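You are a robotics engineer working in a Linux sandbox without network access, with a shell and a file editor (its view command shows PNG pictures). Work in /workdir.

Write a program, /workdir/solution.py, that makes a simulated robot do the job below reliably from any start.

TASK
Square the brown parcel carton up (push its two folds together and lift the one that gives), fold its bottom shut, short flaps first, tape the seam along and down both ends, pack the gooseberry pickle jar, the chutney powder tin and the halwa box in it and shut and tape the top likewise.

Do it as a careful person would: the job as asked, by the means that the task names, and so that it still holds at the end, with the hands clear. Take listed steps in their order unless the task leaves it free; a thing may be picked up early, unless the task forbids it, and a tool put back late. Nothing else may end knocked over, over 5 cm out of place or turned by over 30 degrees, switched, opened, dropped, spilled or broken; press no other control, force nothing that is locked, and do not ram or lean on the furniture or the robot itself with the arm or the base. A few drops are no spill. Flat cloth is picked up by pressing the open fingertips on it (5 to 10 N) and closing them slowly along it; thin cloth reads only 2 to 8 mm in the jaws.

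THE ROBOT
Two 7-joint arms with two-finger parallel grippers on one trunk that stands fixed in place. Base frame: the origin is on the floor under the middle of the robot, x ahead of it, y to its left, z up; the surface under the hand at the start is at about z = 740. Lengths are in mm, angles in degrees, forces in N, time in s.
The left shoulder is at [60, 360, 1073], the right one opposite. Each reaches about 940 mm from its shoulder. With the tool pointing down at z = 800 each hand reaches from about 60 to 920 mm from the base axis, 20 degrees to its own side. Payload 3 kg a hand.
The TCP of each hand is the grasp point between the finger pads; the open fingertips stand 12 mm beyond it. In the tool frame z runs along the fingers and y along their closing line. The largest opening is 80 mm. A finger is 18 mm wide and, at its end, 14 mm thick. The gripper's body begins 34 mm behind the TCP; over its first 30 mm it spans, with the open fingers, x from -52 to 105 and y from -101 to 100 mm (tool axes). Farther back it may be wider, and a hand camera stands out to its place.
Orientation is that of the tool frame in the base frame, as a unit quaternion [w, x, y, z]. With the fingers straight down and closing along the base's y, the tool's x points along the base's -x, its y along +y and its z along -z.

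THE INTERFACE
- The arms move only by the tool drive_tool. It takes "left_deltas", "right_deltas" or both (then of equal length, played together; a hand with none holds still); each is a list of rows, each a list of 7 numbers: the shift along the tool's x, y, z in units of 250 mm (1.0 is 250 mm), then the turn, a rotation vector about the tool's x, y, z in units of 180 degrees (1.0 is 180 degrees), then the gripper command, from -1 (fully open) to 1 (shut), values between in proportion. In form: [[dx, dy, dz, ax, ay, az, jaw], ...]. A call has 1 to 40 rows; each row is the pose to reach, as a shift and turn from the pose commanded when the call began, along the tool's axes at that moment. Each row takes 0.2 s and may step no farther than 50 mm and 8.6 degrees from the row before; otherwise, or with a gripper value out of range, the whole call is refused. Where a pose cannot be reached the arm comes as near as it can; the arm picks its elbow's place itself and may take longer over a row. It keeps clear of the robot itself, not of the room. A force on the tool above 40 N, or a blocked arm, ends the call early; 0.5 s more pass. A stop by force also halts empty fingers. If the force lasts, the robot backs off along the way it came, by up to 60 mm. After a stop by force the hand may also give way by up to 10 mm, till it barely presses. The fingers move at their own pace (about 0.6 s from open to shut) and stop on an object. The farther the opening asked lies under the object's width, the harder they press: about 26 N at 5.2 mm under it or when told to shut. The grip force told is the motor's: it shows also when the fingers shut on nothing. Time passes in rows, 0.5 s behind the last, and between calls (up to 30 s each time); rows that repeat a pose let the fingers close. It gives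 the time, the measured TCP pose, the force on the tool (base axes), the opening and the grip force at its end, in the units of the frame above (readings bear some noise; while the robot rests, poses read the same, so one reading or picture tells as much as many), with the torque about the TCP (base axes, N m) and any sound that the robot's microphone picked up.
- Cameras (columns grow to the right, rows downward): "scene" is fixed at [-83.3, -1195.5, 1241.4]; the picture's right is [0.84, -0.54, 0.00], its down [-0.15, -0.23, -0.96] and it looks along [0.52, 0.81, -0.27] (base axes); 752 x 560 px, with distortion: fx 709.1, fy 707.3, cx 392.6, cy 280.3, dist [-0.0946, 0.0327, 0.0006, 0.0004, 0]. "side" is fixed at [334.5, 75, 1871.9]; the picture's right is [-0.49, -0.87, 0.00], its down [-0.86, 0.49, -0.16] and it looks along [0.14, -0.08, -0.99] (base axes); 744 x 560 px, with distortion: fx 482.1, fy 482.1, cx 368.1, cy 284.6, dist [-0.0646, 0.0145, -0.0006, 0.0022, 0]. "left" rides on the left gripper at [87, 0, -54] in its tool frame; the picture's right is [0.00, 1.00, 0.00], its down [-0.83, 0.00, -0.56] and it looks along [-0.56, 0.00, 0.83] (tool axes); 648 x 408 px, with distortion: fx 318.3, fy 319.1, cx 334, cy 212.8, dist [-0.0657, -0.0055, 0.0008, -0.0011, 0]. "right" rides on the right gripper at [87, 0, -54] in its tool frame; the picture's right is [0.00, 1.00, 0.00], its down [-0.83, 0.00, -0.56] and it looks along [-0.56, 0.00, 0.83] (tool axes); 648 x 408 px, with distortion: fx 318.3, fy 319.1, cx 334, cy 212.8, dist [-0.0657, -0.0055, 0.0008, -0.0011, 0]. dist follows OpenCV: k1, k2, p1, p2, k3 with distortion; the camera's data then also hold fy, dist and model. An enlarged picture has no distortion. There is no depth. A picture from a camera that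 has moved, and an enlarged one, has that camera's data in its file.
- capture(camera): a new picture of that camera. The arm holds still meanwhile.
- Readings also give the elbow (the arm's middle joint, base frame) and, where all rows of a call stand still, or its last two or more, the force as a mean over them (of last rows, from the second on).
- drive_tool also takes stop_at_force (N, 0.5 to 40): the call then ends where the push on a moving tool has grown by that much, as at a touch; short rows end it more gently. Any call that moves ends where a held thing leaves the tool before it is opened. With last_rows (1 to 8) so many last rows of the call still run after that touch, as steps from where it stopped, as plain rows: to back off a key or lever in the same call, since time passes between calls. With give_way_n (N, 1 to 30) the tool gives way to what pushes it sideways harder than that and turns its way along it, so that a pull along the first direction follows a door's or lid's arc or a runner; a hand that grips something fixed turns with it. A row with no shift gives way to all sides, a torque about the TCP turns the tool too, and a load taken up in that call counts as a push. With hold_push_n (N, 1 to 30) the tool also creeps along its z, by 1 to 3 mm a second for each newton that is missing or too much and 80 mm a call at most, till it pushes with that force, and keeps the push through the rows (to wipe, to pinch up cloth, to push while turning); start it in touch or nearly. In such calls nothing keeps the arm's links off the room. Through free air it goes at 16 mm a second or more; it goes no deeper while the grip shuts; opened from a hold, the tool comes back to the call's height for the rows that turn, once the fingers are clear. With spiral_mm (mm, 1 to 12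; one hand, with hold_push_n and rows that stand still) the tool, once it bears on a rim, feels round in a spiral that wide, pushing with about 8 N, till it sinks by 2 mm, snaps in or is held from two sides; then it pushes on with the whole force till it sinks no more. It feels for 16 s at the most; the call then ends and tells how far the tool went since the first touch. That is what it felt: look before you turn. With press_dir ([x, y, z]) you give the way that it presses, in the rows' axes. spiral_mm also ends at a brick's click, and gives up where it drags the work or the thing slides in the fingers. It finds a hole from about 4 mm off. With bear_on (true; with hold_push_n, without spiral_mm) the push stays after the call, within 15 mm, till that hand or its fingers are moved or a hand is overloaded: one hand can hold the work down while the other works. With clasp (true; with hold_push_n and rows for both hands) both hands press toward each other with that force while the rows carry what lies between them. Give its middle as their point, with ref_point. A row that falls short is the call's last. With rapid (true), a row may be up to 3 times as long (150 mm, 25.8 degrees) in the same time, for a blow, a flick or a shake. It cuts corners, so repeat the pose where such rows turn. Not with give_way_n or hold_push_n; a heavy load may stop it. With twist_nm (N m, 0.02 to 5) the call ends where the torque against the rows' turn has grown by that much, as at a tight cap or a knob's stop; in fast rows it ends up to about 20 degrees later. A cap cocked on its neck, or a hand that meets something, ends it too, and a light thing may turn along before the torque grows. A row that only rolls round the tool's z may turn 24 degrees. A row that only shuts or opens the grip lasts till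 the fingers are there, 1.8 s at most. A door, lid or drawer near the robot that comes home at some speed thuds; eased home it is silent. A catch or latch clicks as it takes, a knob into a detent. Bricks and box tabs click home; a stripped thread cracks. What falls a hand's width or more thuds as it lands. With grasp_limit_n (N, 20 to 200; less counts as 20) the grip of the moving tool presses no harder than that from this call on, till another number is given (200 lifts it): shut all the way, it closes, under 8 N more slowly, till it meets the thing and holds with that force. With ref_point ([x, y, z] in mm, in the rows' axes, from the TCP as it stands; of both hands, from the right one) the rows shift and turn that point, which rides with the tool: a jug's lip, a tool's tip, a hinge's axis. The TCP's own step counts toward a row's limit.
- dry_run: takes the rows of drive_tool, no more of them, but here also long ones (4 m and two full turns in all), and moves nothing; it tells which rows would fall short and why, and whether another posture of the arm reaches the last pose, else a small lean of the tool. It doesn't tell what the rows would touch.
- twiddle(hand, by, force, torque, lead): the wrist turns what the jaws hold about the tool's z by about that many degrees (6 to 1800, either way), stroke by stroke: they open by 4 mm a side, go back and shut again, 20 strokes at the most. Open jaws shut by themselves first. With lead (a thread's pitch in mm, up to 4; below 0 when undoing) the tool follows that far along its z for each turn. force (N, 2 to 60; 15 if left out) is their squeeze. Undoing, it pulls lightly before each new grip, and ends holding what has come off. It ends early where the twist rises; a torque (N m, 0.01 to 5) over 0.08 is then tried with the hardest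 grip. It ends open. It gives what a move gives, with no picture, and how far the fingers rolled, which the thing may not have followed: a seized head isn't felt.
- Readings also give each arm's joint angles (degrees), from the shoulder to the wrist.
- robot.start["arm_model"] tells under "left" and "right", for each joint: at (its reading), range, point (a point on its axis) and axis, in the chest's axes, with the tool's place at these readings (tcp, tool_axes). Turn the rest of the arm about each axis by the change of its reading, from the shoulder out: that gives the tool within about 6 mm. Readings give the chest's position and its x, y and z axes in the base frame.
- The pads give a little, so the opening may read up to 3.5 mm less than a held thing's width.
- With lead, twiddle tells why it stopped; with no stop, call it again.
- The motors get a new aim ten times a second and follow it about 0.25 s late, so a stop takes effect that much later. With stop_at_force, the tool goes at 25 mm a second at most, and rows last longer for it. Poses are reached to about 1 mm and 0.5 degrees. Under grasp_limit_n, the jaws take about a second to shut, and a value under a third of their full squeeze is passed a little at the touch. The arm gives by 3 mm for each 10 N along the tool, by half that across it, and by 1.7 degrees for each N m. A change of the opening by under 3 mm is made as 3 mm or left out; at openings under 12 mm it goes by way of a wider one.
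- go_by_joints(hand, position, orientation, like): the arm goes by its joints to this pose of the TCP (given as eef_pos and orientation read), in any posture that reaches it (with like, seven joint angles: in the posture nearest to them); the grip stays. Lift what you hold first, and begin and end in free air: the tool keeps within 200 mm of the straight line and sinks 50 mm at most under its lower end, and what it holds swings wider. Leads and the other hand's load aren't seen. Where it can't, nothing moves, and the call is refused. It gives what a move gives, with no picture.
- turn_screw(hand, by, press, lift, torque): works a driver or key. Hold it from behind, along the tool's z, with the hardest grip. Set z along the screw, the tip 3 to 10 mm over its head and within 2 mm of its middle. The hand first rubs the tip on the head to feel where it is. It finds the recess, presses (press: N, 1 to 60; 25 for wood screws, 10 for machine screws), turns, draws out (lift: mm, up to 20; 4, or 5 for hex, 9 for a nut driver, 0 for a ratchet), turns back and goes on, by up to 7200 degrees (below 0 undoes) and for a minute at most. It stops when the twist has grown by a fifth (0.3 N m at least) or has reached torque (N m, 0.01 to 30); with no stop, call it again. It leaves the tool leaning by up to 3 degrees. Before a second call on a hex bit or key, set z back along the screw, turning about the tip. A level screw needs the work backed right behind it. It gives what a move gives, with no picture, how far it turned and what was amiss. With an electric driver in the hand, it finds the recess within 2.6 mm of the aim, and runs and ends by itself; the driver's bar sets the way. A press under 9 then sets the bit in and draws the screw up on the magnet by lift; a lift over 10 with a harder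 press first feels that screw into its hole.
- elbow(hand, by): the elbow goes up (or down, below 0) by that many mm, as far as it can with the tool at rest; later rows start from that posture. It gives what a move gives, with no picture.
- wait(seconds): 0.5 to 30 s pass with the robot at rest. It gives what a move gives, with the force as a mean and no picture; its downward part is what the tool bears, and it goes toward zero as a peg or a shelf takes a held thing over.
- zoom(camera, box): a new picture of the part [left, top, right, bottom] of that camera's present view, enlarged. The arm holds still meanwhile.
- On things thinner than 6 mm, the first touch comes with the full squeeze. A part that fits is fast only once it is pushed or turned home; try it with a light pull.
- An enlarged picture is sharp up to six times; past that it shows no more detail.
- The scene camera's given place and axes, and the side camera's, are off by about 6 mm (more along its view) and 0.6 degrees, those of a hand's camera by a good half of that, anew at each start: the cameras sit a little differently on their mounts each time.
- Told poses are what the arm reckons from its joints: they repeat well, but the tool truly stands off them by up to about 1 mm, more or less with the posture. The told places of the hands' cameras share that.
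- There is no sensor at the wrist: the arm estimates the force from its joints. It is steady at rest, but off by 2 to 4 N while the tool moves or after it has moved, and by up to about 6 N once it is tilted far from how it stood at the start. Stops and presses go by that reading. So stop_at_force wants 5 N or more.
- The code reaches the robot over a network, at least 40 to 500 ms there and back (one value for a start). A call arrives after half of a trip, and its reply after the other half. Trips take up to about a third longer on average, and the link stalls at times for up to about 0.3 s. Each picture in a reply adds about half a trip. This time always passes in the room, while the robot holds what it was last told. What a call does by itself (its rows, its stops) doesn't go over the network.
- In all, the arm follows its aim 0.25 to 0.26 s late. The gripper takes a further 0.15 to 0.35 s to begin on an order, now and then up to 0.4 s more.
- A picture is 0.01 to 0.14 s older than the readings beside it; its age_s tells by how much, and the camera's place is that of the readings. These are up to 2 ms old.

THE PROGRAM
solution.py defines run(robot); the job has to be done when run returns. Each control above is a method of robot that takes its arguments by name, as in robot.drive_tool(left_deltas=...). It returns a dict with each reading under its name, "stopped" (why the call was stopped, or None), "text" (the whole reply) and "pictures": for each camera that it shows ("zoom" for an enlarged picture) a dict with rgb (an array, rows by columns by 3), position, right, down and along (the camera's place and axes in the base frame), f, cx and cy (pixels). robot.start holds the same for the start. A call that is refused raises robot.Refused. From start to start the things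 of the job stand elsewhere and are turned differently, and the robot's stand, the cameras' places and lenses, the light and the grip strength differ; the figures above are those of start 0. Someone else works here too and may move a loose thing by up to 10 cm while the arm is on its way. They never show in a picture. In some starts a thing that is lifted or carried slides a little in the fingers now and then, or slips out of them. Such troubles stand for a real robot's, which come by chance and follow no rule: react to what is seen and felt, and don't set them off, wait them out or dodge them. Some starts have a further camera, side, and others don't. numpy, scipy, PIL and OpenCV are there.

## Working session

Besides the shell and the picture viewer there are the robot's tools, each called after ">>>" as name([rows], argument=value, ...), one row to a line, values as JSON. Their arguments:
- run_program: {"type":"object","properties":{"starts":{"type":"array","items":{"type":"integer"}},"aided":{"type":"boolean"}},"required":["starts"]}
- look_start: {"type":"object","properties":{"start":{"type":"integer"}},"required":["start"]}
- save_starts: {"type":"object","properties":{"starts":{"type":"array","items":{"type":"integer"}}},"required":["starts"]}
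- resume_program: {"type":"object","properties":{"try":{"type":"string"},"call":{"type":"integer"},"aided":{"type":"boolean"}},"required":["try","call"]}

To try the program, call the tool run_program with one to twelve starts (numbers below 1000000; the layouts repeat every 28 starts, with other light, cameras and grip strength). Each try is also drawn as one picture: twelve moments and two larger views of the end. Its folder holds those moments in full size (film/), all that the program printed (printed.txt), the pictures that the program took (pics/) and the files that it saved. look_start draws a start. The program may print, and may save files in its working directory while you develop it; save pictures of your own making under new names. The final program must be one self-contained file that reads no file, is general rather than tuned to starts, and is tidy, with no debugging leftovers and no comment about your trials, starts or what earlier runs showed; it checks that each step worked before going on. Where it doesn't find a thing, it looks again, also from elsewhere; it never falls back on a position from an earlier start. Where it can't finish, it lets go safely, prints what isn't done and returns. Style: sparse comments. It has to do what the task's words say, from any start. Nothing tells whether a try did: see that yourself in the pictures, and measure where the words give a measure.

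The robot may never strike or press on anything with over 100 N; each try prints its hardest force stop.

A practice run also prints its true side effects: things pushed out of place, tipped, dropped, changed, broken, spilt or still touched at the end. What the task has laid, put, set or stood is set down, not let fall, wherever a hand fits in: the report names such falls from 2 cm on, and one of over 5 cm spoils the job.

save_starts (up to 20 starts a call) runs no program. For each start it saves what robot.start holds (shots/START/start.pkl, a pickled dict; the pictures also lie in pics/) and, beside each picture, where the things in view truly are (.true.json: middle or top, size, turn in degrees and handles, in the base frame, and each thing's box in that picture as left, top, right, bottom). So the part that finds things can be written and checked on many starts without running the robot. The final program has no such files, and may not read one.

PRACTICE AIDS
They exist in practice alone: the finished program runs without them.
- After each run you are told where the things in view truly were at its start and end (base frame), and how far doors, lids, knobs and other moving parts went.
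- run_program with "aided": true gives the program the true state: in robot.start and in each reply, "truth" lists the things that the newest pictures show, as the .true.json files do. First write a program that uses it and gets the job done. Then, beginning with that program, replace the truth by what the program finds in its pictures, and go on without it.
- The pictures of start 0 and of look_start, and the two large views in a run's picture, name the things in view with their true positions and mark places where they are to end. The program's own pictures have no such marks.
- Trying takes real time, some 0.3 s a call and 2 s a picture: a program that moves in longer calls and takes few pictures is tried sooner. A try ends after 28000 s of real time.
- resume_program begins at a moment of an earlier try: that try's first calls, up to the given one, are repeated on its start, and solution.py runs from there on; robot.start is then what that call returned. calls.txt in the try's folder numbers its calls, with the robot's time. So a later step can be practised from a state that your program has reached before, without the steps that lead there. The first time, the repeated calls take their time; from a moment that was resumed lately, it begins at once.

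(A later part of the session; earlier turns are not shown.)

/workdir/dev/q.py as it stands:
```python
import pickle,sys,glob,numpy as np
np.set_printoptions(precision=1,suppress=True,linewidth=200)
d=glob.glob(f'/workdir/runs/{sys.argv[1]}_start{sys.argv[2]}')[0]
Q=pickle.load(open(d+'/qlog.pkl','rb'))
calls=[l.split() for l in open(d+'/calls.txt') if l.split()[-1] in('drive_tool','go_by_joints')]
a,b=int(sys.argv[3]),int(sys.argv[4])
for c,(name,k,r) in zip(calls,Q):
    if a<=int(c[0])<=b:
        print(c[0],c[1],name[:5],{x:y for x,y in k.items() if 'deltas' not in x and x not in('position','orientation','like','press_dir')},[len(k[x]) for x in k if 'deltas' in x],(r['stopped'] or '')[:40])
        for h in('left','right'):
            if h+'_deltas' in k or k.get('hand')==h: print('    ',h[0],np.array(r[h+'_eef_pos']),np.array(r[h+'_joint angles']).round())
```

```bash
cd /workdir && python3 dev/sm.py 103 2>&1 | cut -c1-220 | head -150
```

```text
## 103_start57  0#0 1#17 2#36 3#46 4#67 5#79 6#88 7#138 8#147 9#159 10#168 11#187 12#206 13#226 14#244 15#254 end#303 t710 real869
 0: work (460.0,-130.0,238.0)
 6: #101 MOVED blue tape  by[-148.  331.  383.] to[ 312. -207. 1152.] [988.0, 1317.0] | hold [ 18.1 177.5  -0.1] 246 332 | seam [0.8 0.8 0.9]
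 7: #147 th93 ly s0/3 l0/1 q0.98 from(-5.6,2.0,-0.3) err(4.6,-1.9,0.3)
 10: #175 halwa ('(594.9,185.5,-1.6)', (68)) ('(-3.0,-0.6,-0.6)', 68.0) | #186 MOVED halwa box by[-133. -318.   -1.] to[ 465. -132.  777.] [747.0, 807.0]
 11: #194 goose ('(591.4,4.5,0.0)', (76)) ('(-4.6,-1.6,1.0)', 76.0) | #205 MOVED gooseberry by[-169. -180.   -1.] to[ 427. -174.  781.] [747.0, 815.0]
 12: #213 chutn ('(594.2,94.9,-0.9)', (78)) ('(-2.8,-1.2,0.1)', 78.0) | #225 MOVED chutney po by[ -92. -181.   -1.] to[505. -85. 782.] [747.0, 817.0]
 14: #253 MOVED gooseberry by[ -4. -10.   0.] to[ 422. -184.  781.] [747.0, 815.0] | #253 MOVED chutney po by[-7. -7.  0.] to[498. -92. 782.] [747.0, 817.0] | #253 MOVED halwa box by[-5. -9.  0.] to[ 459. -141.  777.] [7
 15: #258 MOVED blue tape  by[ 151. -334. -383.] to[ 463. -541.  769.] [740.0, 798.0] | #266 MOVED blue tape  by[-149.  303.  316.] to[ 314. -238. 1085.] [921.0, 1249.0] | hold [ 18.3 177.2  -0.4] 220 294 | seam [0.8 0.6
## 103_start58  0#0 1#17 2#36 3#46 4#64 5#76 6#85 7#132 8#141 9#150 10#159 11#178 12#197 13#216 14#226 15#236 end#316 t747 real893
 0: work (530.0,-170.0,229.6)
 3: #55 th70 ly s0/3 l2/3 q0.97 from(-23.0,-0.1,0.2) err(-1.0,-1.8,-0.1)
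 6: #96 MOVED blue tape  by[-262.  348.  384.] to[ 335. -196. 1153.] [989.0, 1317.0] | hold [ 18.5 181.1  -1.4] 223 348 | seam [0.8 0.7 0.9]
 10: #166 halwa ('(724.2,187.3,140.7)', (68)) ('(-3.1,-2.2,179.7)', 68.0) | #177 MOVED halwa box by[-202. -358.   -1.] to[ 526. -171.  777.] [747.0, 807.0]
 11: #185 goose ('(609.1,47.8,-0.0)', (76)) ('(-4.3,-2.5,39.0)', 76.0) | #196 MOVED gooseberry by[-135. -252.   -1.] to[ 479. -205.  781.] [747.0, 815.0]
 12: #204 chutn ('(667.5,117.6,0.4)', (78)) ('(-3.1,-1.8,39.4)', 78.0) | #215 MOVED chutney po by[ -98. -244.   -1.] to[ 573. -127.  782.] [747.0, 817.0]
 15: #240 MOVED blue tape  by[ 264. -347. -384.] to[ 599. -543.  769.] [740.0, 798.0] | #247 MOVED blue tape  by[-270.  319.  313.] to[ 329. -224. 1082.] [918.0, 1247.0] | hold [ 18.6 180.2  -1.6] 229 318 | Interrupted: 
## 103_start62  0#0 1#17 2#46 3#56 4#73 5#85 6#94 7#144 8#153 9#187 10#196 11#215 12#234 13#253 14#263 15#273 end#323 t799 real943
 0: work (500.0,-160.0,236.0)
 3: #64 th70 ly s1/-0 l2/0 q0.99 from(-22.4,0.2,-0.1) err(-0.5,0.2,0.1)
 6: #107 MOVED blue tape  by[-167.  319.  383.] to[ 327. -216. 1152.] [988.0, 1317.0] | hold [ 17.9 178.7   0.9] 246 346 | seam [0.8 0.6 0.8]
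 8: dry l9:meet 32/0 | dry l9:meet 28/0 | dry l9:meet 28/0 | dry l9:meet 26/0 | dry l9:meet 24/0 | dry l9:meet 27/0 | Interrupted: no posture suits the work | #175 th88 up s18/9 l3/17 q0.41 from(-57.7,9.0,-14.9) err(-4.6
 10: #214 MOVED halwa box by[  56. -213.   -1.] to[ 500. -160.  777.] [747.0, 807.0]
 11: #222 goose ('(558.3,190.8,-0.2)', (76)) ('(4.0,1.0,-139.2)', 76.0) | #233 MOVED gooseberry by[-104. -394.   -1.] to[ 458. -205.  781.] [747.0, 815.0]
 12: #252 MOVED chutney po by[  40. -232.   -1.] to[ 543. -111.  782.] [747.0, 817.0]
 15: #277 MOVED blue tape  by[ 107. -361. -383.] to[ 434. -577.  769.] [740.0, 798.0] | #286 MOVED blue tape  by[-110.  337.  314.] to[ 324. -240. 1083.] [919.0, 1247.0] | hold [ 18.7 178.5   0.4] 224 328 | #322 MOVED bl
## 103_start68  0#0 1#17 2#67 3#77 4#95 5#107 6#116 7#166 8#175 9#184 10#193 11#212 12#231 13#250 14#269 15#279 end#327 t746 real918
 0: work (470.0,-170.0,236.5)
 1: #41 t76 drive 21 L[-0.9 1.2 0. ] 80 R[0.4 2.2 3.1] 80 row 2 (right hand): LIMIT at 44 N (the reading
 6: #128 MOVED blue tape  by[-192.  354.  368.] to[ 321. -234. 1137.] [973.0, 1302.0] | hold [ 18.  195.5   0.2] 233 320 | seam [0.8 0.8 0.9]
 7: #174 MOVED chutney po by[-2. 10.  0.] to[561.  57. 783.] [748.0, 818.0]
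 10: #211 MOVED halwa box by[ -37. -286.   -1.] to[ 469. -169.  777.] [747.0, 807.0]
 11: #219 goose ('(615.8,-22.8,0.1)', (76)) ('(-2.5,3.6,-38.9)', 76.0) | #230 MOVED gooseberry by[-193. -190.   -1.] to[ 427. -214.  781.] [747.0, 815.0]
 12: #249 MOVED chutney po by[ -47. -182.   -1.] to[ 514. -125.  782.] [747.0, 817.0]
 15: #283 MOVED blue tape  by[ 134. -377. -368.] to[ 455. -611.  769.] [740.0, 798.0] | #291 MOVED blue tape  by[-141.  354.  315.] to[ 314. -257. 1084.] [920.0, 1249.0] | hold [ 18.1 178.1  -0.1] 232 300 | seam [0.7 0.6
## 103_start77  0#0 1#17 2#26 3#36 4#45 5#57 6#66 7#114 8#123 9#132 10#141 11#160 12#179 13#198 14#208 15#218 end#265 t648 real787
 0: work (510.0,-110.0,231.2)
 6: #77 MOVED blue tape  by[-199.  226.  382.] to[ 321. -154. 1151.] [987.0, 1316.0] | hold [ 18.6 177.3  -0.8] 222 312 | seam [0.8 0.7 0.8]
 10: #159 MOVED halwa box by[  58. -445.   -1.] to[ 510. -104.  777.] [747.0, 807.0]
 11: #178 MOVED gooseberry by[-144. -391.   -1.] to[ 462. -142.  781.] [747.0, 815.0]
 12: #197 MOVED chutney po by[  29. -356.   -1.] to[558. -61. 782.] [747.0, 817.0]
 15: #222 MOVED blue tape  by[ 169. -287. -382.] to[ 490. -441.  769.] [740.0, 798.0] | #229 MOVED blue tape  by[-167.  274.  315.] to[ 323. -167. 1084.] [920.0, 1249.0] | hold [ 18.5 177.8  -0.2] 231 322 | #264 MOVED bl
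## 103_start80  0#0 1#17 2#36 3#46 4#63 5#75 6#84 7#132 8#141 9#150 10#159 11#178 12#205 13#224 14#238 15#248 end#336 t780 real965
 0: work (570.0,-130.0,227.0)
 6: #96 MOVED blue tape  by[-313.  379.  385.] to[ 349. -127. 1154.] [990.0, 1318.0] | hold [ 18.4 180.3  -0.2] 227 340 | seam [0.8 0.7 1. ]
 10: #166 halwa ('(563.0,94.1,158.4)', (68)) ('(3.2,0.1,0.4)', 68.0) | #177 MOVED halwa box by[  -9. -221.   -2.] to[ 557. -128.  776.] [744.0, 808.0] | #178 th92 up s2/1 l-57/-55 q1.00 from(-20.8,-14.8,8.5) err(1.1,-1.7
 11: #185 MOVED halwa box by[17. 10.  0.] to[ 574. -118.  776.] [744.0, 808.0] | #186 th92 up s2/1 l-57/-54 q0.98 from(-1.3,-15.2,2.8) err(0.9,-1.6,-0.0) | #193 goose ('(627.5,261.1,0.1)', (76)) ('(4.6,0.7,-157.9)', 76.0
 12: #212 chutn ('(595.8,177.4,-0.1)', (78)) ('(3.1,0.8,-158.1)', 78.0) | #223 MOVED chutney po by[  32. -284.   -1.] to[ 631. -107.  782.] [747.0, 817.0]
 15: #252 MOVED blue tape  by[ 313. -383. -385.] to[ 662. -510.  769.] [740.0, 798.0] | dry l15:meet 11/0 | dry l15:meet 11/0 | dry l15:meet 7/0 | dry l15:meet 8/0 | dry l15:meet 7/0 | #267 MOVED blue tape  by[-307.  373
```

```bash
cd /workdir && wc -l p/*.py && cat p/50_job.py
```

```text
  117 p/00_base.py
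   94 p/10_arm.py
   65 p/15_ground.py
  282 p/20_rig.py
   94 p/30_poses.py
  235 p/35_ways.py
   86 p/38_models.py
  345 p/40_eyes.py
  107 p/45_layout.py
  341 p/50_job.py
 1766 total


# ---------------------------------------------------------------- the job

# Where each item goes in the carton (s, n), the heading of the hand's camera from e, and the hand's lean.
PLACES = {HALWA: (0, 0, -119, 0), JAR: (63, -10, 180, 20), TIN: (-63, 10, 0, 20)}
TRIES = 5


class Job:
    def __init__(self, robot):
        self.ground = Ground()
        self.rig = Rig(robot, self.ground)
        self.eyes = Eyes(self.rig, self.ground)
        self.carton = self.expected = self.work = self.turning = self.gun = self.gun_home = None
        self.items, self.rests, self.views, self.hold = {}, {}, [], Hold()

    def steps(self):
        """Each step's name, its action, and the test of what is seen afterwards."""
        def shutting(end):
            return [(f'fold the short {end} flaps', self.fold_short, lambda: min(self.carton.short) > 20 and self.carton.angle > 78),
                    (f'fold the long {end} flaps', self.fold_long, lambda: min(self.carton.long) > 28),
                    (f'tape the {end}', self.tape, self.is_taped)]

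        return [('find the things', self.find_things, lambda: self.work is not None),
                ('push the carton open', self.push_open, lambda: self.carton.angle > 20),
                ('square the carton', self.square, lambda: self.carton.angle > 52),
                ('stand the carton on its top', self.stand_up, lambda: self.carton.standing),
                *shutting('bottom'),
                ('turn the carton over', self.turn_over, lambda: self.carton.shut),
                ('stand the carton on its bottom', self.stand_up, lambda: self.carton.standing),
                ('spread the top flaps', self.spread, lambda: max(self.carton.long) < -35),
                *((f'pack the {name}', functools.partial(self.pack, name), functools.partial(self.is_packed, name)) for name in ITEMS),
                *shutting('top')]

    def perform(self, action, test):
        for _ in range(TRIES):
            carton = self.carton
            if carton and carton.standing and carton.angle > 78 and not carton.spot.near(self.work, 25, 7):
                self.attempt(self.recentre)
            self.attempt(action)
            if test():
                return
        raise Failed(f'it did not work in {TRIES} tries')

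    def attempt(self, action):
        try:
            action()
        except Blocked as mishap:
            print('Interrupted:', mishap)
            self.free_hands()
        if self.carton:
            self.look()

    def free_hands(self):
        """Withdraw, and put back what the hands still hold."""
        for _ in range(3):
            self.rig.withdraw()
            with contextlib.suppress(Blocked):
                for hand in HANDS:
                    if self.rig.load[hand] is not None:
                        self.put_back(hand)
                return

    def put_back(self, hand):
        pose, opening = self.rests[hand]
        self.rig.enter([key(**{hand: shifted(pose, UP * z)}) for z in (330, 0)], self.carton.spot)
        self.set_down(hand, pose, opening, 25)

    def set_down(self, hand, pose, opening, gently):
        """Lower what the hand holds to the pose, gently from that height on; let go and rise."""
        def at(z, step=45):
            return key(**{hand: shifted(pose, UP * z)}, step=step)

        self.rig.follow([at(gently, 30)])
        self.rig.follow([at(0, 5)], stop_at_force=11)
        self.rig.load[hand] = None
        self.rig.follow([key(**{hand: jaws(self.rig.aim[hand], opening)})] * 3 + [at(50, 15), at(190 if hand == 'left' else 250)], grasp_limit_n=200)

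    def expect(self, **changes):
        self.expected = dataclasses.replace(self.carton, **changes)

    def view_from(self, viewpoint, spot):
        try:
            self.rig.enter([viewpoint(spot)], spot)
        except Blocked:
            self.rig.withdraw()
        self.views += self.eyes.take()

    def look(self):
        """Find the carton, either as expected or as it was: from above, and failing that from elsewhere."""
        guesses = [carton for carton in (self.expected, self.carton) if carton]
        self.expected, self.views = None, []
        for viewpoint in (perch_key, near_key, lambda spot: survey_key(400)):
            self.view_from(viewpoint, guesses[0].middle())
            found = self.eyes.carton(self.views, guesses)
            if found:
                self.carton = found
                return
        raise Failed('the carton is not to be seen')

    def do(self, way, sequel=()):
        """Follow the way, in postures that also suit its sequel."""
        self.rig.enter([*way, *sequel], self.carton.middle())
        self.rig.follow(way[1:])

    def find_things(self):
        rig, eyes = self.rig, self.eyes
        for x in (330, 400, 270):
            rig.follow([survey_key(x)])
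            views = eyes.take()
            guess = eyes.seek_carton(views, Carton(Spot(550, -120, 280)), 260, 88)
            for viewpoint in (near_key, perch_key):
                rig.follow([viewpoint(guess.middle())])
                views += eyes.take()
            carton, agreeing = eyes.fit_carton(views, guess, calibrate=True)
            self.gun, self.items = eyes.gun(views, Spot(580, -480, 0), 240, range(-48, 73, 8), 0.3), eyes.items(views)
            if agreeing > 0.85 and self.gun and len(self.items) == len(ITEMS):
                eyes.map_table(views, carton, self.gun, self.items)
                self.carton, self.work = carton, choose_work(self.ground)
                return
        raise Failed('the carton, the tape gun or an item is not to be seen')

    def push_open(self):
        for _ in range(3):
            route = choose_squaring(self.ground, self.carton.spot, self.work)
            if route[-1].near(route[0], 0, 0):
                break
            self.expect(spot=route[-1])
            approach, slide, retreat = dragging_way(route)
            self.do(approach, slide + retreat)
            self.rig.follow(slide, hold_push_n=15)
            self.rig.follow(retreat)
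            self.look()
        self.expect(spot=self.carton.spot.moved(60), angle=40)
        self.do(opening_way(self.carton.spot))

    def square(self):
        self.expect(spot=self.carton.spot.moved(75), angle=62)
        self.do(bending_way(self.carton.spot, self.carton.angle))

    def stand_up(self):
        tube, angle = self.carton.spot, self.carton.angle
        by = choose_slide(self.ground, tube, angle)
        if by > 10 and not self.carton.shut:
            self.expect(spot=tube.moved(-by - 5))
            self.do(sliding_way(tube, angle, by + 5))
            self.look()
        self.expect(spot=self.work, standing=True, angle=max(72, self.carton.angle))
        self.do(standing_way(self.carton.spot, self.carton.angle, self.work, self.carton.foot))

    def recentre(self):
        self.expect(spot=self.work)
        self.do(nudging_way(self.carton.spot, self.work, self.carton.hinge - 20, 48, 3))

    def fold_short(self):
        self.expect(angle=87, short=(55, 55))
        approach, press, retreat = creasing_way(self.carton.spot, self.carton.shut, self.carton.short)
        self.do(approach, press + retreat)
        # The flaps jam until they have drawn the carton square, so they are worked in.
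        for force in (16, 18, 20, 22, 24):
            self.rig.follow(press, stop_at_force=force)
            if all(self.rig.pose(h)[0][2] < press[-1][h][0][2] + (11 if self.carton.shut else 7) for h in HANDS):
                break
            self.rig.follow(retreat[:1] + approach[-1:])
        self.rig.follow(retreat)

    def fold_long(self):
        self.expect(long=(46, 46))
        self.do(folding_way(self.carton.spot, self.carton.hinge, self.carton.long))

    def find_gun(self):
        """Bring the right hand over the gun, wherever it lies now."""
        for _ in range(4):
            self.rig.enter([over_gun(self.gun)] + sum(gripping_way(self.gun), []), self.carton.spot)
            views = self.eyes.take(['right'])
            gun = self.eyes.gun(views, self.gun, 112, self.gun.yaw + np.arange(-56, 57, 8), 0.65)
            if gun:
                near, self.gun = gun.near(self.gun, 30, 15), gun
                self.ground.mark('gun', 58, gun_outlines(gun))
                if near:
                    return
            else:
                for x in (330, 420):
                    self.rig.enter([survey_key(x)], Spot(x, -100, 0))
                    views += self.eyes.take()
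                self.gun = self.eyes.gun(views, self.gun, 320, range(0, 360, 12), 0.25) or self.gun
        raise Failed('the tape gun is not to be seen')

    def take_gun(self):
        for _ in range(TRIES):
            self.find_gun()
            self.gun_home, self.hold = self.gun_home or self.gun, Hold()
            grip, lift = gripping_way(self.gun)
            try:
                self.rig.follow(grip)
                if 18 < self.rig.opening('right') < 26:
                    self.rig.follow(lift)
                    self.rig.load['right'] = GUN
                    return
            except Blocked as mishap:
                print('Interrupted:', mishap)
            self.rig.withdraw()
        raise Failed('the tape gun cannot be gripped')

    def lay_tape(self):
        """One pass with the gun; the sound of the tape coming off the roll tells that it sticks."""
        rig, box, top = self.rig, self.carton.spot, self.carton.hinge + 6

        def way(stage):
            return taping_way(box, top, self.hold)[stage]

        def dab(depth):
            """The grip bears little steady push across the gun, so the tape is dabbed onto the near wall."""
            rig.follow(way(('near', depth))[:1])
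            ripped = rig.hears('rip', way(('near', depth))[1:], rapid=True)
            self.hold.along, self.hold.tilt = self.hold.along + 0.8, self.hold.tilt - 0.3
            self.note(depth)  #dev
            return ripped

        def roll(stage, normal, level, force):
            """Press the roller against the face with this normal, and correct the hold by where they meet."""
            ripped = rig.hears('rip', way(stage), hold_push_n=force, press_dir=(rig.aim['right'][1].T @ -normal).tolist())
            miss = (self.hold.place(rig.pose('right'))[0] - box.at(0, 0, top)) @ normal - level
            self.note(stage)  #dev
            if abs(miss) > 20:
                raise Blocked('the roller has missed the carton')
            self.hold.along += miss
            return ripped

        rig.enter(sum(taping_way(box, top, self.hold).values(), []), box, replan=True)
        self.hold = self.eyes.hold(self.eyes.take(['left'])[0], rig.pose('right')) or self.hold
        self.note('show')  #dev
        rig.follow(way('hold'))
        rig.follow(way('land'), stop_at_force=22)
        if not any(dab(WALL_DEPTHS[-1]) for _ in range(4)):
            raise Blocked('the tape does not stick')
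        for depth in WALL_DEPTHS[-2::-1]:
            dab(depth)
        rig.follow(way('over'))
        roll('begin', UP, 10, 9)
        rig.follow(way('let go'))
        roll('along', UP, 10, 9)
        rig.follow(way('round'))
        rig.follow(way('land again'), stop_at_force=20)
        rig.follow(way('close in'))
        for stage in (('far', depth) for depth in WALL_DEPTHS):
            for force in (6, 7.5, 9):
                if roll(stage, box.e, 114, force):
                    break
        if not rig.hears('snap', way('cut')):
            print('The tape was not heard to part.')
        rig.follow(way('clear'))

    def tape(self):
        self.take_gun()
        if not self.carton.shut:
            self.turning = choose_turning(self.ground, self.carton.spot)
            self.gun = choose_parking(self.ground, self.gun_home, swept(turning_way(self.carton.spot, self.turning)))
        else:
            self.gun = self.gun_home
        self.ground.mark('gun', 58, gun_outlines(self.gun))
        try:
            self.lay_tape()
        finally:
            self.rests['right'] = gun_pose(self.gun, 0, self.hold), 56
        self.expect(short=(90, 90), long=(90, 90))
        self.put_back('right')

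    def is_taped(self):
        self.view_from(ends_key, self.carton.spot)
        return min(self.carton.long) > 75 and self.eyes.taped(self.views, self.carton)

    def turn_over(self):
        self.expect(spot=self.turning.moved(0, 35), standing=False, shut=True, short=(0, 0), long=(0, 0))
        self.do(turning_way(self.carton.spot, self.turning))

    def spread(self):
        self.expect(long=(-58, -58))
        self.do(spreading_way(self.carton.spot))

    def find_item(self, name):
        """Bring the left hand over the item, wherever it stands now."""
        for height in (150, 150, 330, 150):
            spot, views = self.items[name].spot, []
            for aside in (-45, 45):
                above = [key((spot.c + V(-height / 4, aside, 70 + height), DOWN, 80))]
                self.rig.follow(above) if views else self.rig.enter(above, self.carton.spot)
                views += self.eyes.take(['left'])
            others = [item.spot for other, item in self.items.items() if other != name and KINDS[other].colour == KINDS[name].colour]
            item = self.eyes.item(views, name, spot, height, others)
            if item:
                self.items[name] = item
                self.ground.mark(name, item.top, [KINDS[name].outline(item.spot)])
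                if height < 200 and np.linalg.norm(item.spot.c - spot.c) < 40:
                    return item
        raise Failed(f'the {name} is not to be seen')

    def place_of(self, name):
        s, n, facing, _ = PLACES[name]
        return Spot(*self.carton.spot.at(s, n)[:2], self.carton.spot.yaw + facing)

    def pack(self, name):
        item, goal, lean, width = self.find_item(name), self.place_of(name), PLACES[name][3], KINDS[name].width
        rig, yaws = self.rig, range(0, 360, 20) if lean else (item.spot.yaw, item.spot.yaw + 180)

        def ways(yaw):
            return packing_way(Spot(*item.spot.c[:2], yaw), item.top, width, goal, lean)

        def worth(yaw):
            way, arm = ways(yaw), rig.arms['left']
            margin = arm.follow(arm.zero, [k['left'] for k in sum(way, [])])[1]
            return min(self.ground.clearance(swept(way[0]), [name]), 8) * 3 + min(margin, 15) - 0.03 * abs(wrap(yaw - goal.yaw))

        take, carry, last = ways(max(yaws, key=worth))
        rig.enter(take + carry + last, self.carton.spot)
        rig.follow(take[1:], grasp_limit_n=20)
        if abs(rig.opening('left') - width + 2) > 6:
            raise Blocked(f'the {name} is not in the fingers')
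        rig.load['left'], self.rests['left'] = ITEM, (take[-2]['left'], width + 15)
        rig.follow(carry)
        self.set_down('left', last[0]['left'], width + 9, 75)

    def is_packed(self, name):
        if self.eyes.inside(self.views, name, self.place_of(name)):
            del self.items[name], self.ground.things[name]
        return name not in self.items


def run(robot):
    job = Job(robot)
    steps = job.steps()
    try:
        while steps:
            job.perform(*steps[0][1:])
            del steps[0]
    except Exception as failure:
        job.free_hands()
        print(f'Stopped: {failure}. Not done: ' + '; '.join(name for name, _, _ in steps))
    else:
        print('The carton is packed and taped.')
```

```bash
cd /workdir && cat p/00_base.py p/20_rig.py
```

```text
"""Erect a flat carton, tape its bottom, pack three items and tape its top.

Carton axes: e runs along its length (to the robot's right), n across it (away from the robot).
Lengths are in mm, angles in degrees. A hand pose is (position, rotation matrix[, opening]).
"""
import contextlib
import dataclasses
import functools
import itertools
import math
import re

import cv2
import numpy as np
from scipy.ndimage import gaussian_filter1d, map_coordinates
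from scipy.optimize import least_squares
from scipy.spatial.transform import Rotation

TABLE = 740.0
HANDS = ('left', 'right')
SIDE = {'left': -1, 'right': 1}


class Failed(Exception):
    """A step could not be done."""


# ---------------------------------------------------------------- geometry

def V(*a):
    return np.array(a, float)


def sind(a):
    return math.sin(math.radians(a))


def cosd(a):
    return math.cos(math.radians(a))


def wrap(a, period=360):
    return (a + period / 2) % period - period / 2


def unit(v):
    return np.asarray(v, float) / np.linalg.norm(v)


def heading(a):
    return V(cosd(a), sind(a), 0)


def azimuth(v):
    return math.degrees(math.atan2(v[1], v[0]))


def rot(axis, deg):
    return cv2.Rodrigues(unit(axis) * math.radians(deg))[0]


def rotvec(R):
    return Rotation.from_matrix(R).as_rotvec()


def frame(z, x):
    """Tool axes with the fingers along z and the camera towards x."""
    z = unit(z)
    x = unit(x - z * (x @ z))
    return np.column_stack([x, np.cross(z, x), z])


def tip_at(point, R, x=0.0, y=0.0):
    """Hand pose that puts the point (x, y) of the fingertips' end face at point."""
    return point - R @ V(x, y, 12), R


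def shifted(pose, by):
    return (pose[0] + by, *pose[1:])


def between(a, b, rows):
    turn = rotvec(a[1].T @ b[1])
    return [(a[0] + (b[0] - a[0]) * t, a[1] @ cv2.Rodrigues(turn * t)[0]) for t in np.arange(1, rows + 1) / rows]


def row_count(a, b, step, turn):
    angle = math.degrees(np.linalg.norm(rotvec(a[1].T @ b[1])))
    return max(1, math.ceil(np.linalg.norm(b[0] - a[0]) / step), math.ceil(angle / turn))


X, Y, UP = np.eye(3)
DOWN = frame(-UP, -X)


class Spot:
    """A place and heading on the table."""

    def __init__(self, x, y, yaw):
        self.c, self.yaw = V(x, y, TABLE), yaw
        self.e, self.n = heading(yaw), heading(yaw + 90)

    def at(self, s=0.0, n=0.0, z=0.0):
        return self.c + self.e * s + self.n * n + UP * z

    def moved(self, s=0.0, n=0.0):
        return Spot(*self.at(s, n)[:2], self.yaw)

    def near(self, other, distance, angle):
        return np.linalg.norm(self.c - other.c) <= distance and abs(wrap(self.yaw - other.yaw)) <= angle


def route_between(a, b, lag=1.0, count=5):
    """Places from a to b; with a lag over 1 the turning comes late."""
    return [Spot(*(a.c + (b.c - a.c) * t)[:2], a.yaw + wrap(b.yaw - a.yaw) * t ** lag) for t in np.linspace(0, 1, count)]




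# ---------------------------------------------------------------- motion

class Blocked(Failed):
    """A move ended early."""


class Refused(Blocked):
    """A move was not begun."""


def key(left=None, right=None, step=45, turn=8):
    """One waypoint of a way; a hand without a pose holds still. step and turn set the speed."""
    return {'left': left, 'right': right, 'step': step, 'turn': turn}


def pair(pose_of, step=45, turn=8):
    return key(pose_of(-1), pose_of(1), step, turn)


def jaws(pose, opening):
    return pose[0], pose[1], opening


def tracks(way):
    """The poses of each hand that the way uses, in step with each other and closely spaced."""
    poses = {h: [k[h] for k in way] for h in HANDS if any(k[h] for k in way)}
    for own in poses.values():
        for i, pose in enumerate(own):
            own[i] = pose or (own[i - 1] if i else next(p for p in own if p))
    out = {h: own[:1] for h, own in poses.items()}
    for i in range(1, len(way)):
        rows = max(row_count(own[i - 1], own[i], 50, 15) for own in poses.values())
        for h, own in poses.items():
            out[h] += between(own[i - 1], own[i], rows)
    return out


def unwound(turns):
    """The rotation vectors (in half turns), continued past a half turn without a jump."""
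    out = turns[:1]
    for turn in turns[1:]:
        out.append(min((turn, turn - 2 * turn / (np.linalg.norm(turn) + 1e-9)), key=lambda t: np.linalg.norm(t - out[-1])))
    return out


def shortfall(text):
    """By how much, in mm, a reply says that poses are missed; a degree counts as 4 mm."""
    return max((float(mm) + 4 * float(deg) for mm, deg in re.findall(r'short by ([\d.]+) mm and ([\d.]+)', text)), default=math.inf)


class Rig:
    """The robot, driven by hand poses in the base frame."""

    def __init__(self, robot, ground):
        self.robot, self.reply, self.ground = robot, robot.start, ground
        self.arms = {h: Arm(robot.start, h) for h in HANDS}
        self.aim = {h: jaws(self.pose(h), 80) for h in HANDS}
        self.load = dict.fromkeys(HANDS)
        self.heard = ''

    def pose(self, hand):
        w, x, y, z = self.reply[hand + '_orientation']
        return V(*self.reply[hand + '_eef_pos']), Rotation.from_quat([x, y, z, w]).as_matrix()

    def joints(self, hand):
        return V(*self.reply[hand + '_joint angles'])

    def opening(self, hand):
        return self.reply[hand + '_grip_width']

    def force(self, hand):
        return V(*self.reply[hand + '_ft_force'])

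    def send(self, control, **arguments):
        try:
            self.reply = getattr(self.robot, control)(**arguments)
        except self.robot.Refused as refusal:
            raise Refused(str(refusal)) from None
        self.heard += ' '.join(line for line in self.reply['text'].split('\n') if line.startswith('heard'))

    def hears(self, sound, way, **options):
        """Follow the way and tell whether the sound came meanwhile."""
        self.heard = ''
        self.follow(way, **options)
        return sound in self.heard

    def resume(self, hands):
        for h in hands:
            self.aim[h] = jaws(self.pose(h), self.aim[h][2])

    def follow(self, way, **options):
        """Drive along the way. Returns False if stop_at_force ended it."""
        rows = {h: [] for h in HANDS if any(k[h] for k in way)}
        at = {h: self.aim[h] for h in rows}
        for k in way:
            to = {h: (*k[h], at[h][2])[:3] if k[h] else at[h] for h in rows}
            count = max(row_count(at[h], to[h], k['step'], k['turn']) for h in rows)
            for h in rows:
                rows[h] += [jaws(pose, to[h][2]) for pose in between(at[h], to[h], count)]
            at = to
        total = max(map(len, rows.values()), default=0)
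        return all(self.drive({h: own[i:i + 40] for h, own in rows.items()}, options) for i in range(0, total, 40))

    def deltas(self, rows):
        deltas = {}
        for h, own in rows.items():
            origin, axes, _ = self.aim[h]
            turns = unwound([rotvec(axes.T @ R) / math.pi for _, R, _ in own])
            deltas[h + '_deltas'] = [[*(axes.T @ (p - origin) / 250).tolist(), *turn.tolist(), 1 - w / 40] for (p, _, w), turn in zip(own, turns)]
        return deltas

    def drive(self, rows, options):
        self.send('drive_tool', **self.deltas(rows), **options)
        self.aim.update({h: own[-1] for h, own in rows.items()})
        why, short = self.reply['stopped'], 'out of reach' in self.reply['text']
        missed = 'hold_push_n' not in options and any(np.linalg.norm(self.pose(h)[0] - self.aim[h][0]) > 20 for h in rows)
        if short or 'hold_push_n' in options:
            self.resume(rows)
        if missed or short and shortfall(self.reply['text']) > 20:
            why = why or 'a pose is out of reach'
        if not why:
            return True
        self.resume(rows)
        if 'stop_at_force' in options and 'limit' not in why and 'force' in why:
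            return False
        for h in rows:
            if self.opening(h) < 10 or 'left the tool' in why and f'{h} hand' in why:
                self.load[h] = None
        raise Blocked(why)

    def solid(self, hand, q):
        body = self.arms[hand].body(q)
        if self.load[hand] is None:
            return body
        return np.vstack([body, placed(self.load[hand], self.arms[hand].forward(q))])

    def room(self, hand, postures):
        """How near the arm's links come to the table and what stands on it."""
        links = np.vstack([self.arms[hand].body(q)[11:LINKS] for q in postures])
        return min(self.ground.clearance(links), (links[:, 2] - links[:, 3]).min() - TABLE - 20)

    def neutral(self, hand, pose):
        """The pose; or, at its place, one that lets an empty hand make a wide turn to it the right way round."""
        wide = self.load[hand] is None and np.linalg.norm(rotvec(self.aim[hand][1].T @ pose[1])) > 2
        return pose[0], DOWN if wide else pose[1]

    def postures(self, hand, track):
        """Ways for the arm to follow the track, best first: (worth, postures, whether it needs a change of posture)."""
        arm, now = self.arms[hand], self.joints(hand)
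        lead, lead_margin = arm.follow(now, [self.pose(hand), self.neutral(hand, track[0]), track[0]])
        starts, middle = [(lead[-1], False)] * (lead_margin > 0), len(track) // 2
        seeds = V(0, 0, 20, 120, 0, 70, -20) + np.random.default_rng(1).normal(size=(24, 7)) * V(40, 35, 40, 20, 60, 25, 90)
        for seed in seeds:
            q, margin = arm.solve(np.clip(seed, arm.low, arm.high), track[middle], relax=25, steps=40)
            if margin > 0:
                q, margin = arm.solve(arm.follow(q, track[middle::-1])[0][-1], track[0], relax=6)
                if margin > 0 and all(abs(q - other).max() > 12 for other, _ in starts):
                    starts.append((q, True))
        found = []
        for q, change in starts:
            qs, margin = arm.follow(q, track)
            effort = change * (6 + 0.01 * abs(q - now).sum()) + 0.02 * (abs(q[0]) + abs(q[2]))
            found.append((min(margin, self.room(hand, qs) / 3, 22) - effort, qs, change))
        return sorted(found, key=lambda f: -f[0])[:6]

    def plan(self, way, failed):
        """The changes of posture, by hand, that suit the way best, keep the arms apart and avoid the failed sets."""
        choices = {h: [(worth, qs[0], change, [self.solid(h, q) for q in qs]) for worth, qs, change in self.postures(h, track)]
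                   for h, track in tracks(way).items()}

        def worth(chosen):
            own = [choice[0] for choice in chosen.values()]
            if len(own) > 1:
                apart = min(min(gap(a[:LINKS], b), gap(a, b[:LINKS])) for a, b in zip(chosen['left'][3], chosen['right'][3]))
                own.append(min(apart - 25, 40) / 2)
            return min(own) + 0.1 * sum(own) - 30 * sum(all(abs(chosen[h][1] - q).max() < 10 for h, q in bad.items()) for bad in failed)

        sets = [dict(zip(choices, chosen)) for chosen in itertools.product(*choices.values())]
        if not sets:
            raise Blocked('no posture reaches the work')
        return {h: choice[1] for h, choice in max(sets, key=worth).items() if choice[2]}

    def make_way(self, hand, postures):
        """Move the other hand aside while the arm would come near it in these postures."""
        other, solids = HANDS[hand == 'left'], [self.solid(hand, q) for q in postures]
        for x, aside in ((420, 450), (380, 580), (300, 700)):
            p, R, _ = self.aim[other]
            if -SIDE[other] * p[1] < aside - 10 and min(gap(solid, self.solid(other, self.joints(other))) for solid in solids) < 60:
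                self.follow([key(**{other: (V(x, -SIDE[other] * aside, max(p[2], TABLE + 400)), R)})])

    def change_posture(self, hand, posture):
        """Go to the posture by the joints, in legs along a route that stays high."""
        arm, now = self.arms[hand], self.joints(hand)
        posture = np.clip(posture, arm.low + 14, arm.high - 14)

        def legs(via):
            return np.vstack([np.linspace(a, b, 2 + int(abs(b - a).max() / 15))[1:] for a, b in ((now, via), (via, posture))])

        def worth(via):
            moving = np.vstack([self.solid(hand, q)[LINKS - 3:] for q in legs(via)])
            room = min(self.ground.clearance(moving), (moving[:, 2] - moving[:, 3]).min() - TABLE - 130, moving[:, 0].min() - 180)
            return min(room, 60) - 0.1 * np.linalg.norm(via - middle)

        middle = (now + posture) / 2
        noise = np.random.default_rng(1).normal(size=(30, 7)) * V(20, 20, 20, 20, 30, 30, 10)
        route = legs(max(np.clip(np.vstack([middle, middle + noise]), arm.low + 18, arm.high - 18), key=worth))
        self.make_way(hand, route)
        while len(route):
            count = next(n for n in range(len(route), 0, -1) if n == 1 or arm.keeps_close(self.joints(hand), route[:n]))
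            p, R = arm.forward(route[count - 1])[:2]
            x, y, z, w = Rotation.from_matrix(R).as_quat().tolist()
            self.send('go_by_joints', hand=hand, position=p.tolist(), orientation=[w, x, y, z], like=route[count - 1].tolist())
            self.resume([hand])
            if self.reply['stopped']:
                raise Blocked(self.reply['stopped'])
            route = route[count:]

    def faults(self, lead, way, tolerance):
        """The sets of present postures at the way's start, by hand, in which the lead and the way cannot be followed."""
        track, start = tracks(lead + way), len(next(iter(tracks(lead + way[:1]).values())))
        postures = {h: self.arms[h].follow(self.joints(h), [self.pose(h)] + own)[0][1:] for h, own in track.items()}
        if len(track) == 1:
            self.make_way(*next(iter(postures.items())))
        chosen = np.unique(np.linspace(0, len(next(iter(track.values()))) - 1, 40).round().astype(int))
        text = self.rehearse({h: [own[i] for i in chosen] for h, own in track.items()})
        if shortfall(text) < tolerance:
            text = ''
        if 'other arm' in text:
            return [{h: postures[h][start - 1] for h in track}]
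        return [{h: postures[h][start - 1]} for h in track if f'{h} hand would fall short' in text or self.room(h, postures[h]) < 5]

    def rehearse(self, rows):
        """What the robot says about the rows, or about as many of them as it takes."""
        try:
            return self.robot.dry_run(**self.deltas({h: [jaws(pose, 80) for pose in own] for h, own in rows.items()}))['text']
        except self.robot.Refused:
            count = len(next(iter(rows.values()))) * 4 // 5
            return self.rehearse({h: own[:count] for h, own in rows.items()}) if count else ''

    def enter(self, way, spot, replan=False):
        """Bring the hands to the way's start, in fit postures and by way of high poses on their own sides of the spot."""
        outer, failed = {}, []
        self.resume(HANDS)
        for h, ((p, R, *_), *_) in tracks(way).items():
            y = spot.c[1] - SIDE[h] * max(190, SIDE[h] * (spot.c[1] - p[1]))
            hanging = 0 if self.load[h] is None else -(self.load[h][:, :3] @ R[2] - self.load[h][:, 3]).min()
            outer[h] = V(np.clip(p[0], 350, 520), y, max(p[2], TABLE + max(350, 265 + hanging))), R
        way = [key(**outer), key(**{h: next(k[h] for k in way if k[h]) for h in outer})] + way
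        for tolerance in (0, 0, 0, 8, 14, 20):
            for h, posture in self.plan(way, failed).items() if failed or replan else ():
                try:
                    self.change_posture(h, posture)
                except Refused:
                    failed.append({h: posture})
            lead = [key(**{h: self.neutral(h, pose) for h, pose in outer.items()})]
            faults = self.faults(lead, way, tolerance)
            if not faults:
                return self.follow(lead + way[:2])
            failed += faults
        raise Blocked('no posture suits the work')

    def withdraw(self):
        """Let go of everything but a load, back off, rise and uncross the arms."""
        self.resume(HANDS)
        loose, back, high = {}, {}, {}
        apart = unit((self.aim['right'][0] - self.aim['left'][0]) * V(1, 1, 0)) * all(p[2] < TABLE + 250 for p, _, _ in self.aim.values())
        for h, (p, R, _) in self.aim.items():
            empty = self.load[h] is None
            loose[h] = p + apart * SIDE[h] * 15 * empty, R, min(80, self.opening(h) + 14) * empty
            back[h] = loose[h][0] - R[:, 2] * 40 * empty * (p[2] < TABLE + 250), R
            high[h] = V(*back[h][0][:2], max(back[h][0][2], TABLE + (270 if empty else 420))), R
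        way = [key(**loose, step=6)] * 3 + [key(**back, step=15), key(**high, step=30)]
        p, R = high['left']
        if p[1] < high['right'][0][1] + 150:
            way += [key((V(min(p[0], 330), y, p[2]), R)) for y in (p[1], 300)]
        for stretch in (way[:4], way[4:5], way[5:]):
            with contextlib.suppress(Blocked):
                self.follow(stretch)
```

```bash
cd /workdir && sed -n '/^#16[6-9] \|^#17[0-9] /p' runs/103_start80/log.txt | cut -c1-260; echo; grep -n "^#3[6-9] \|^#4[0-9] " runs/103_start68/log.txt | cut -c1-260
```

```text
(no output)
```

```bash
cd /workdir && grep -n "#17[0-9] " runs/103_start80/log.txt | cut -c1-300; echo; grep -n "#3[6-9] \|#4[0-9] " runs/103_start68/log.txt | cut -c1-300; python3 dev/q.py 103 80 170 178 | cut -c1-200
```

```text
52:   #172 t416 drive  15 L[0.6 0.1 2.1] 39 R[0.3 0.  0.8] 50  stopped in row 5 (left hand): the force on the tool changed by as much as was asked; the c
53:   #177 MOVED halwa box by[  -9. -221.   -2.] to[ 557. -128.  776.] [744.0, 808.0]
54:  #178 fit (560.2,-152.1,219.2) th92 up s2/1 l-57/-55 q1.00 from(-20.8,-14.8,8.5) err(1.1,-1.7,0.1) true th87 up bt=-55 ft=-53 lt=1 rt=0
56:== 11 pack the gooseberry pickle jar #178 t422 real503

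15:  #37 fit (475.7,-201.9,259.3) th3 ly s1/3 l2/1 q1.00 from(-0.8,-6.0,2.7)
16:   #41 t76 drive  21 L[-0.9  1.2  0. ] 80 R[0.4 2.2 3.1] 80  stopped in row 2 (right hand): the force on the tool passed its limit at 44 N (the reading
18:  #48 fit (475.8,-201.9,259.3) th3 ly s1/3 l2/1 q1.00 from(-0.8,-6.1,2.7)
170 413.4 drive {} [23] 
     l [ 566.1 -127.4  881.8] [-104.  -48.  138.   88.   36.   58.  -47.]
171 414.2 drive {} [1] 
     l [ 566.1 -127.6  882.3] [-104.  -48.  138.   88.   36.   58.  -47.]
172 415.7 drive {'stop_at_force': 11} [15] stopped in row 5 (left hand): the force 
     l [ 567.  -127.9  874.2] [-103.  -49.  138.   88.   37.   56.  -47.]
173 418.5 drive {'grasp_limit_n': 200} [9] 
     l [ 568.1 -126.6  996. ] [-102.  -41.  133.   83.   32.   70.  -45.]
175 421.0 drive {} [9, 9] 
     l [ 484.5   62.1 1216.5] [-84.  15. 126. 106. -12.  83. -46.]
     r [ 484.3 -317.3 1216.5] [-35. -29.  32. 122.  15.  84. -98.]
```

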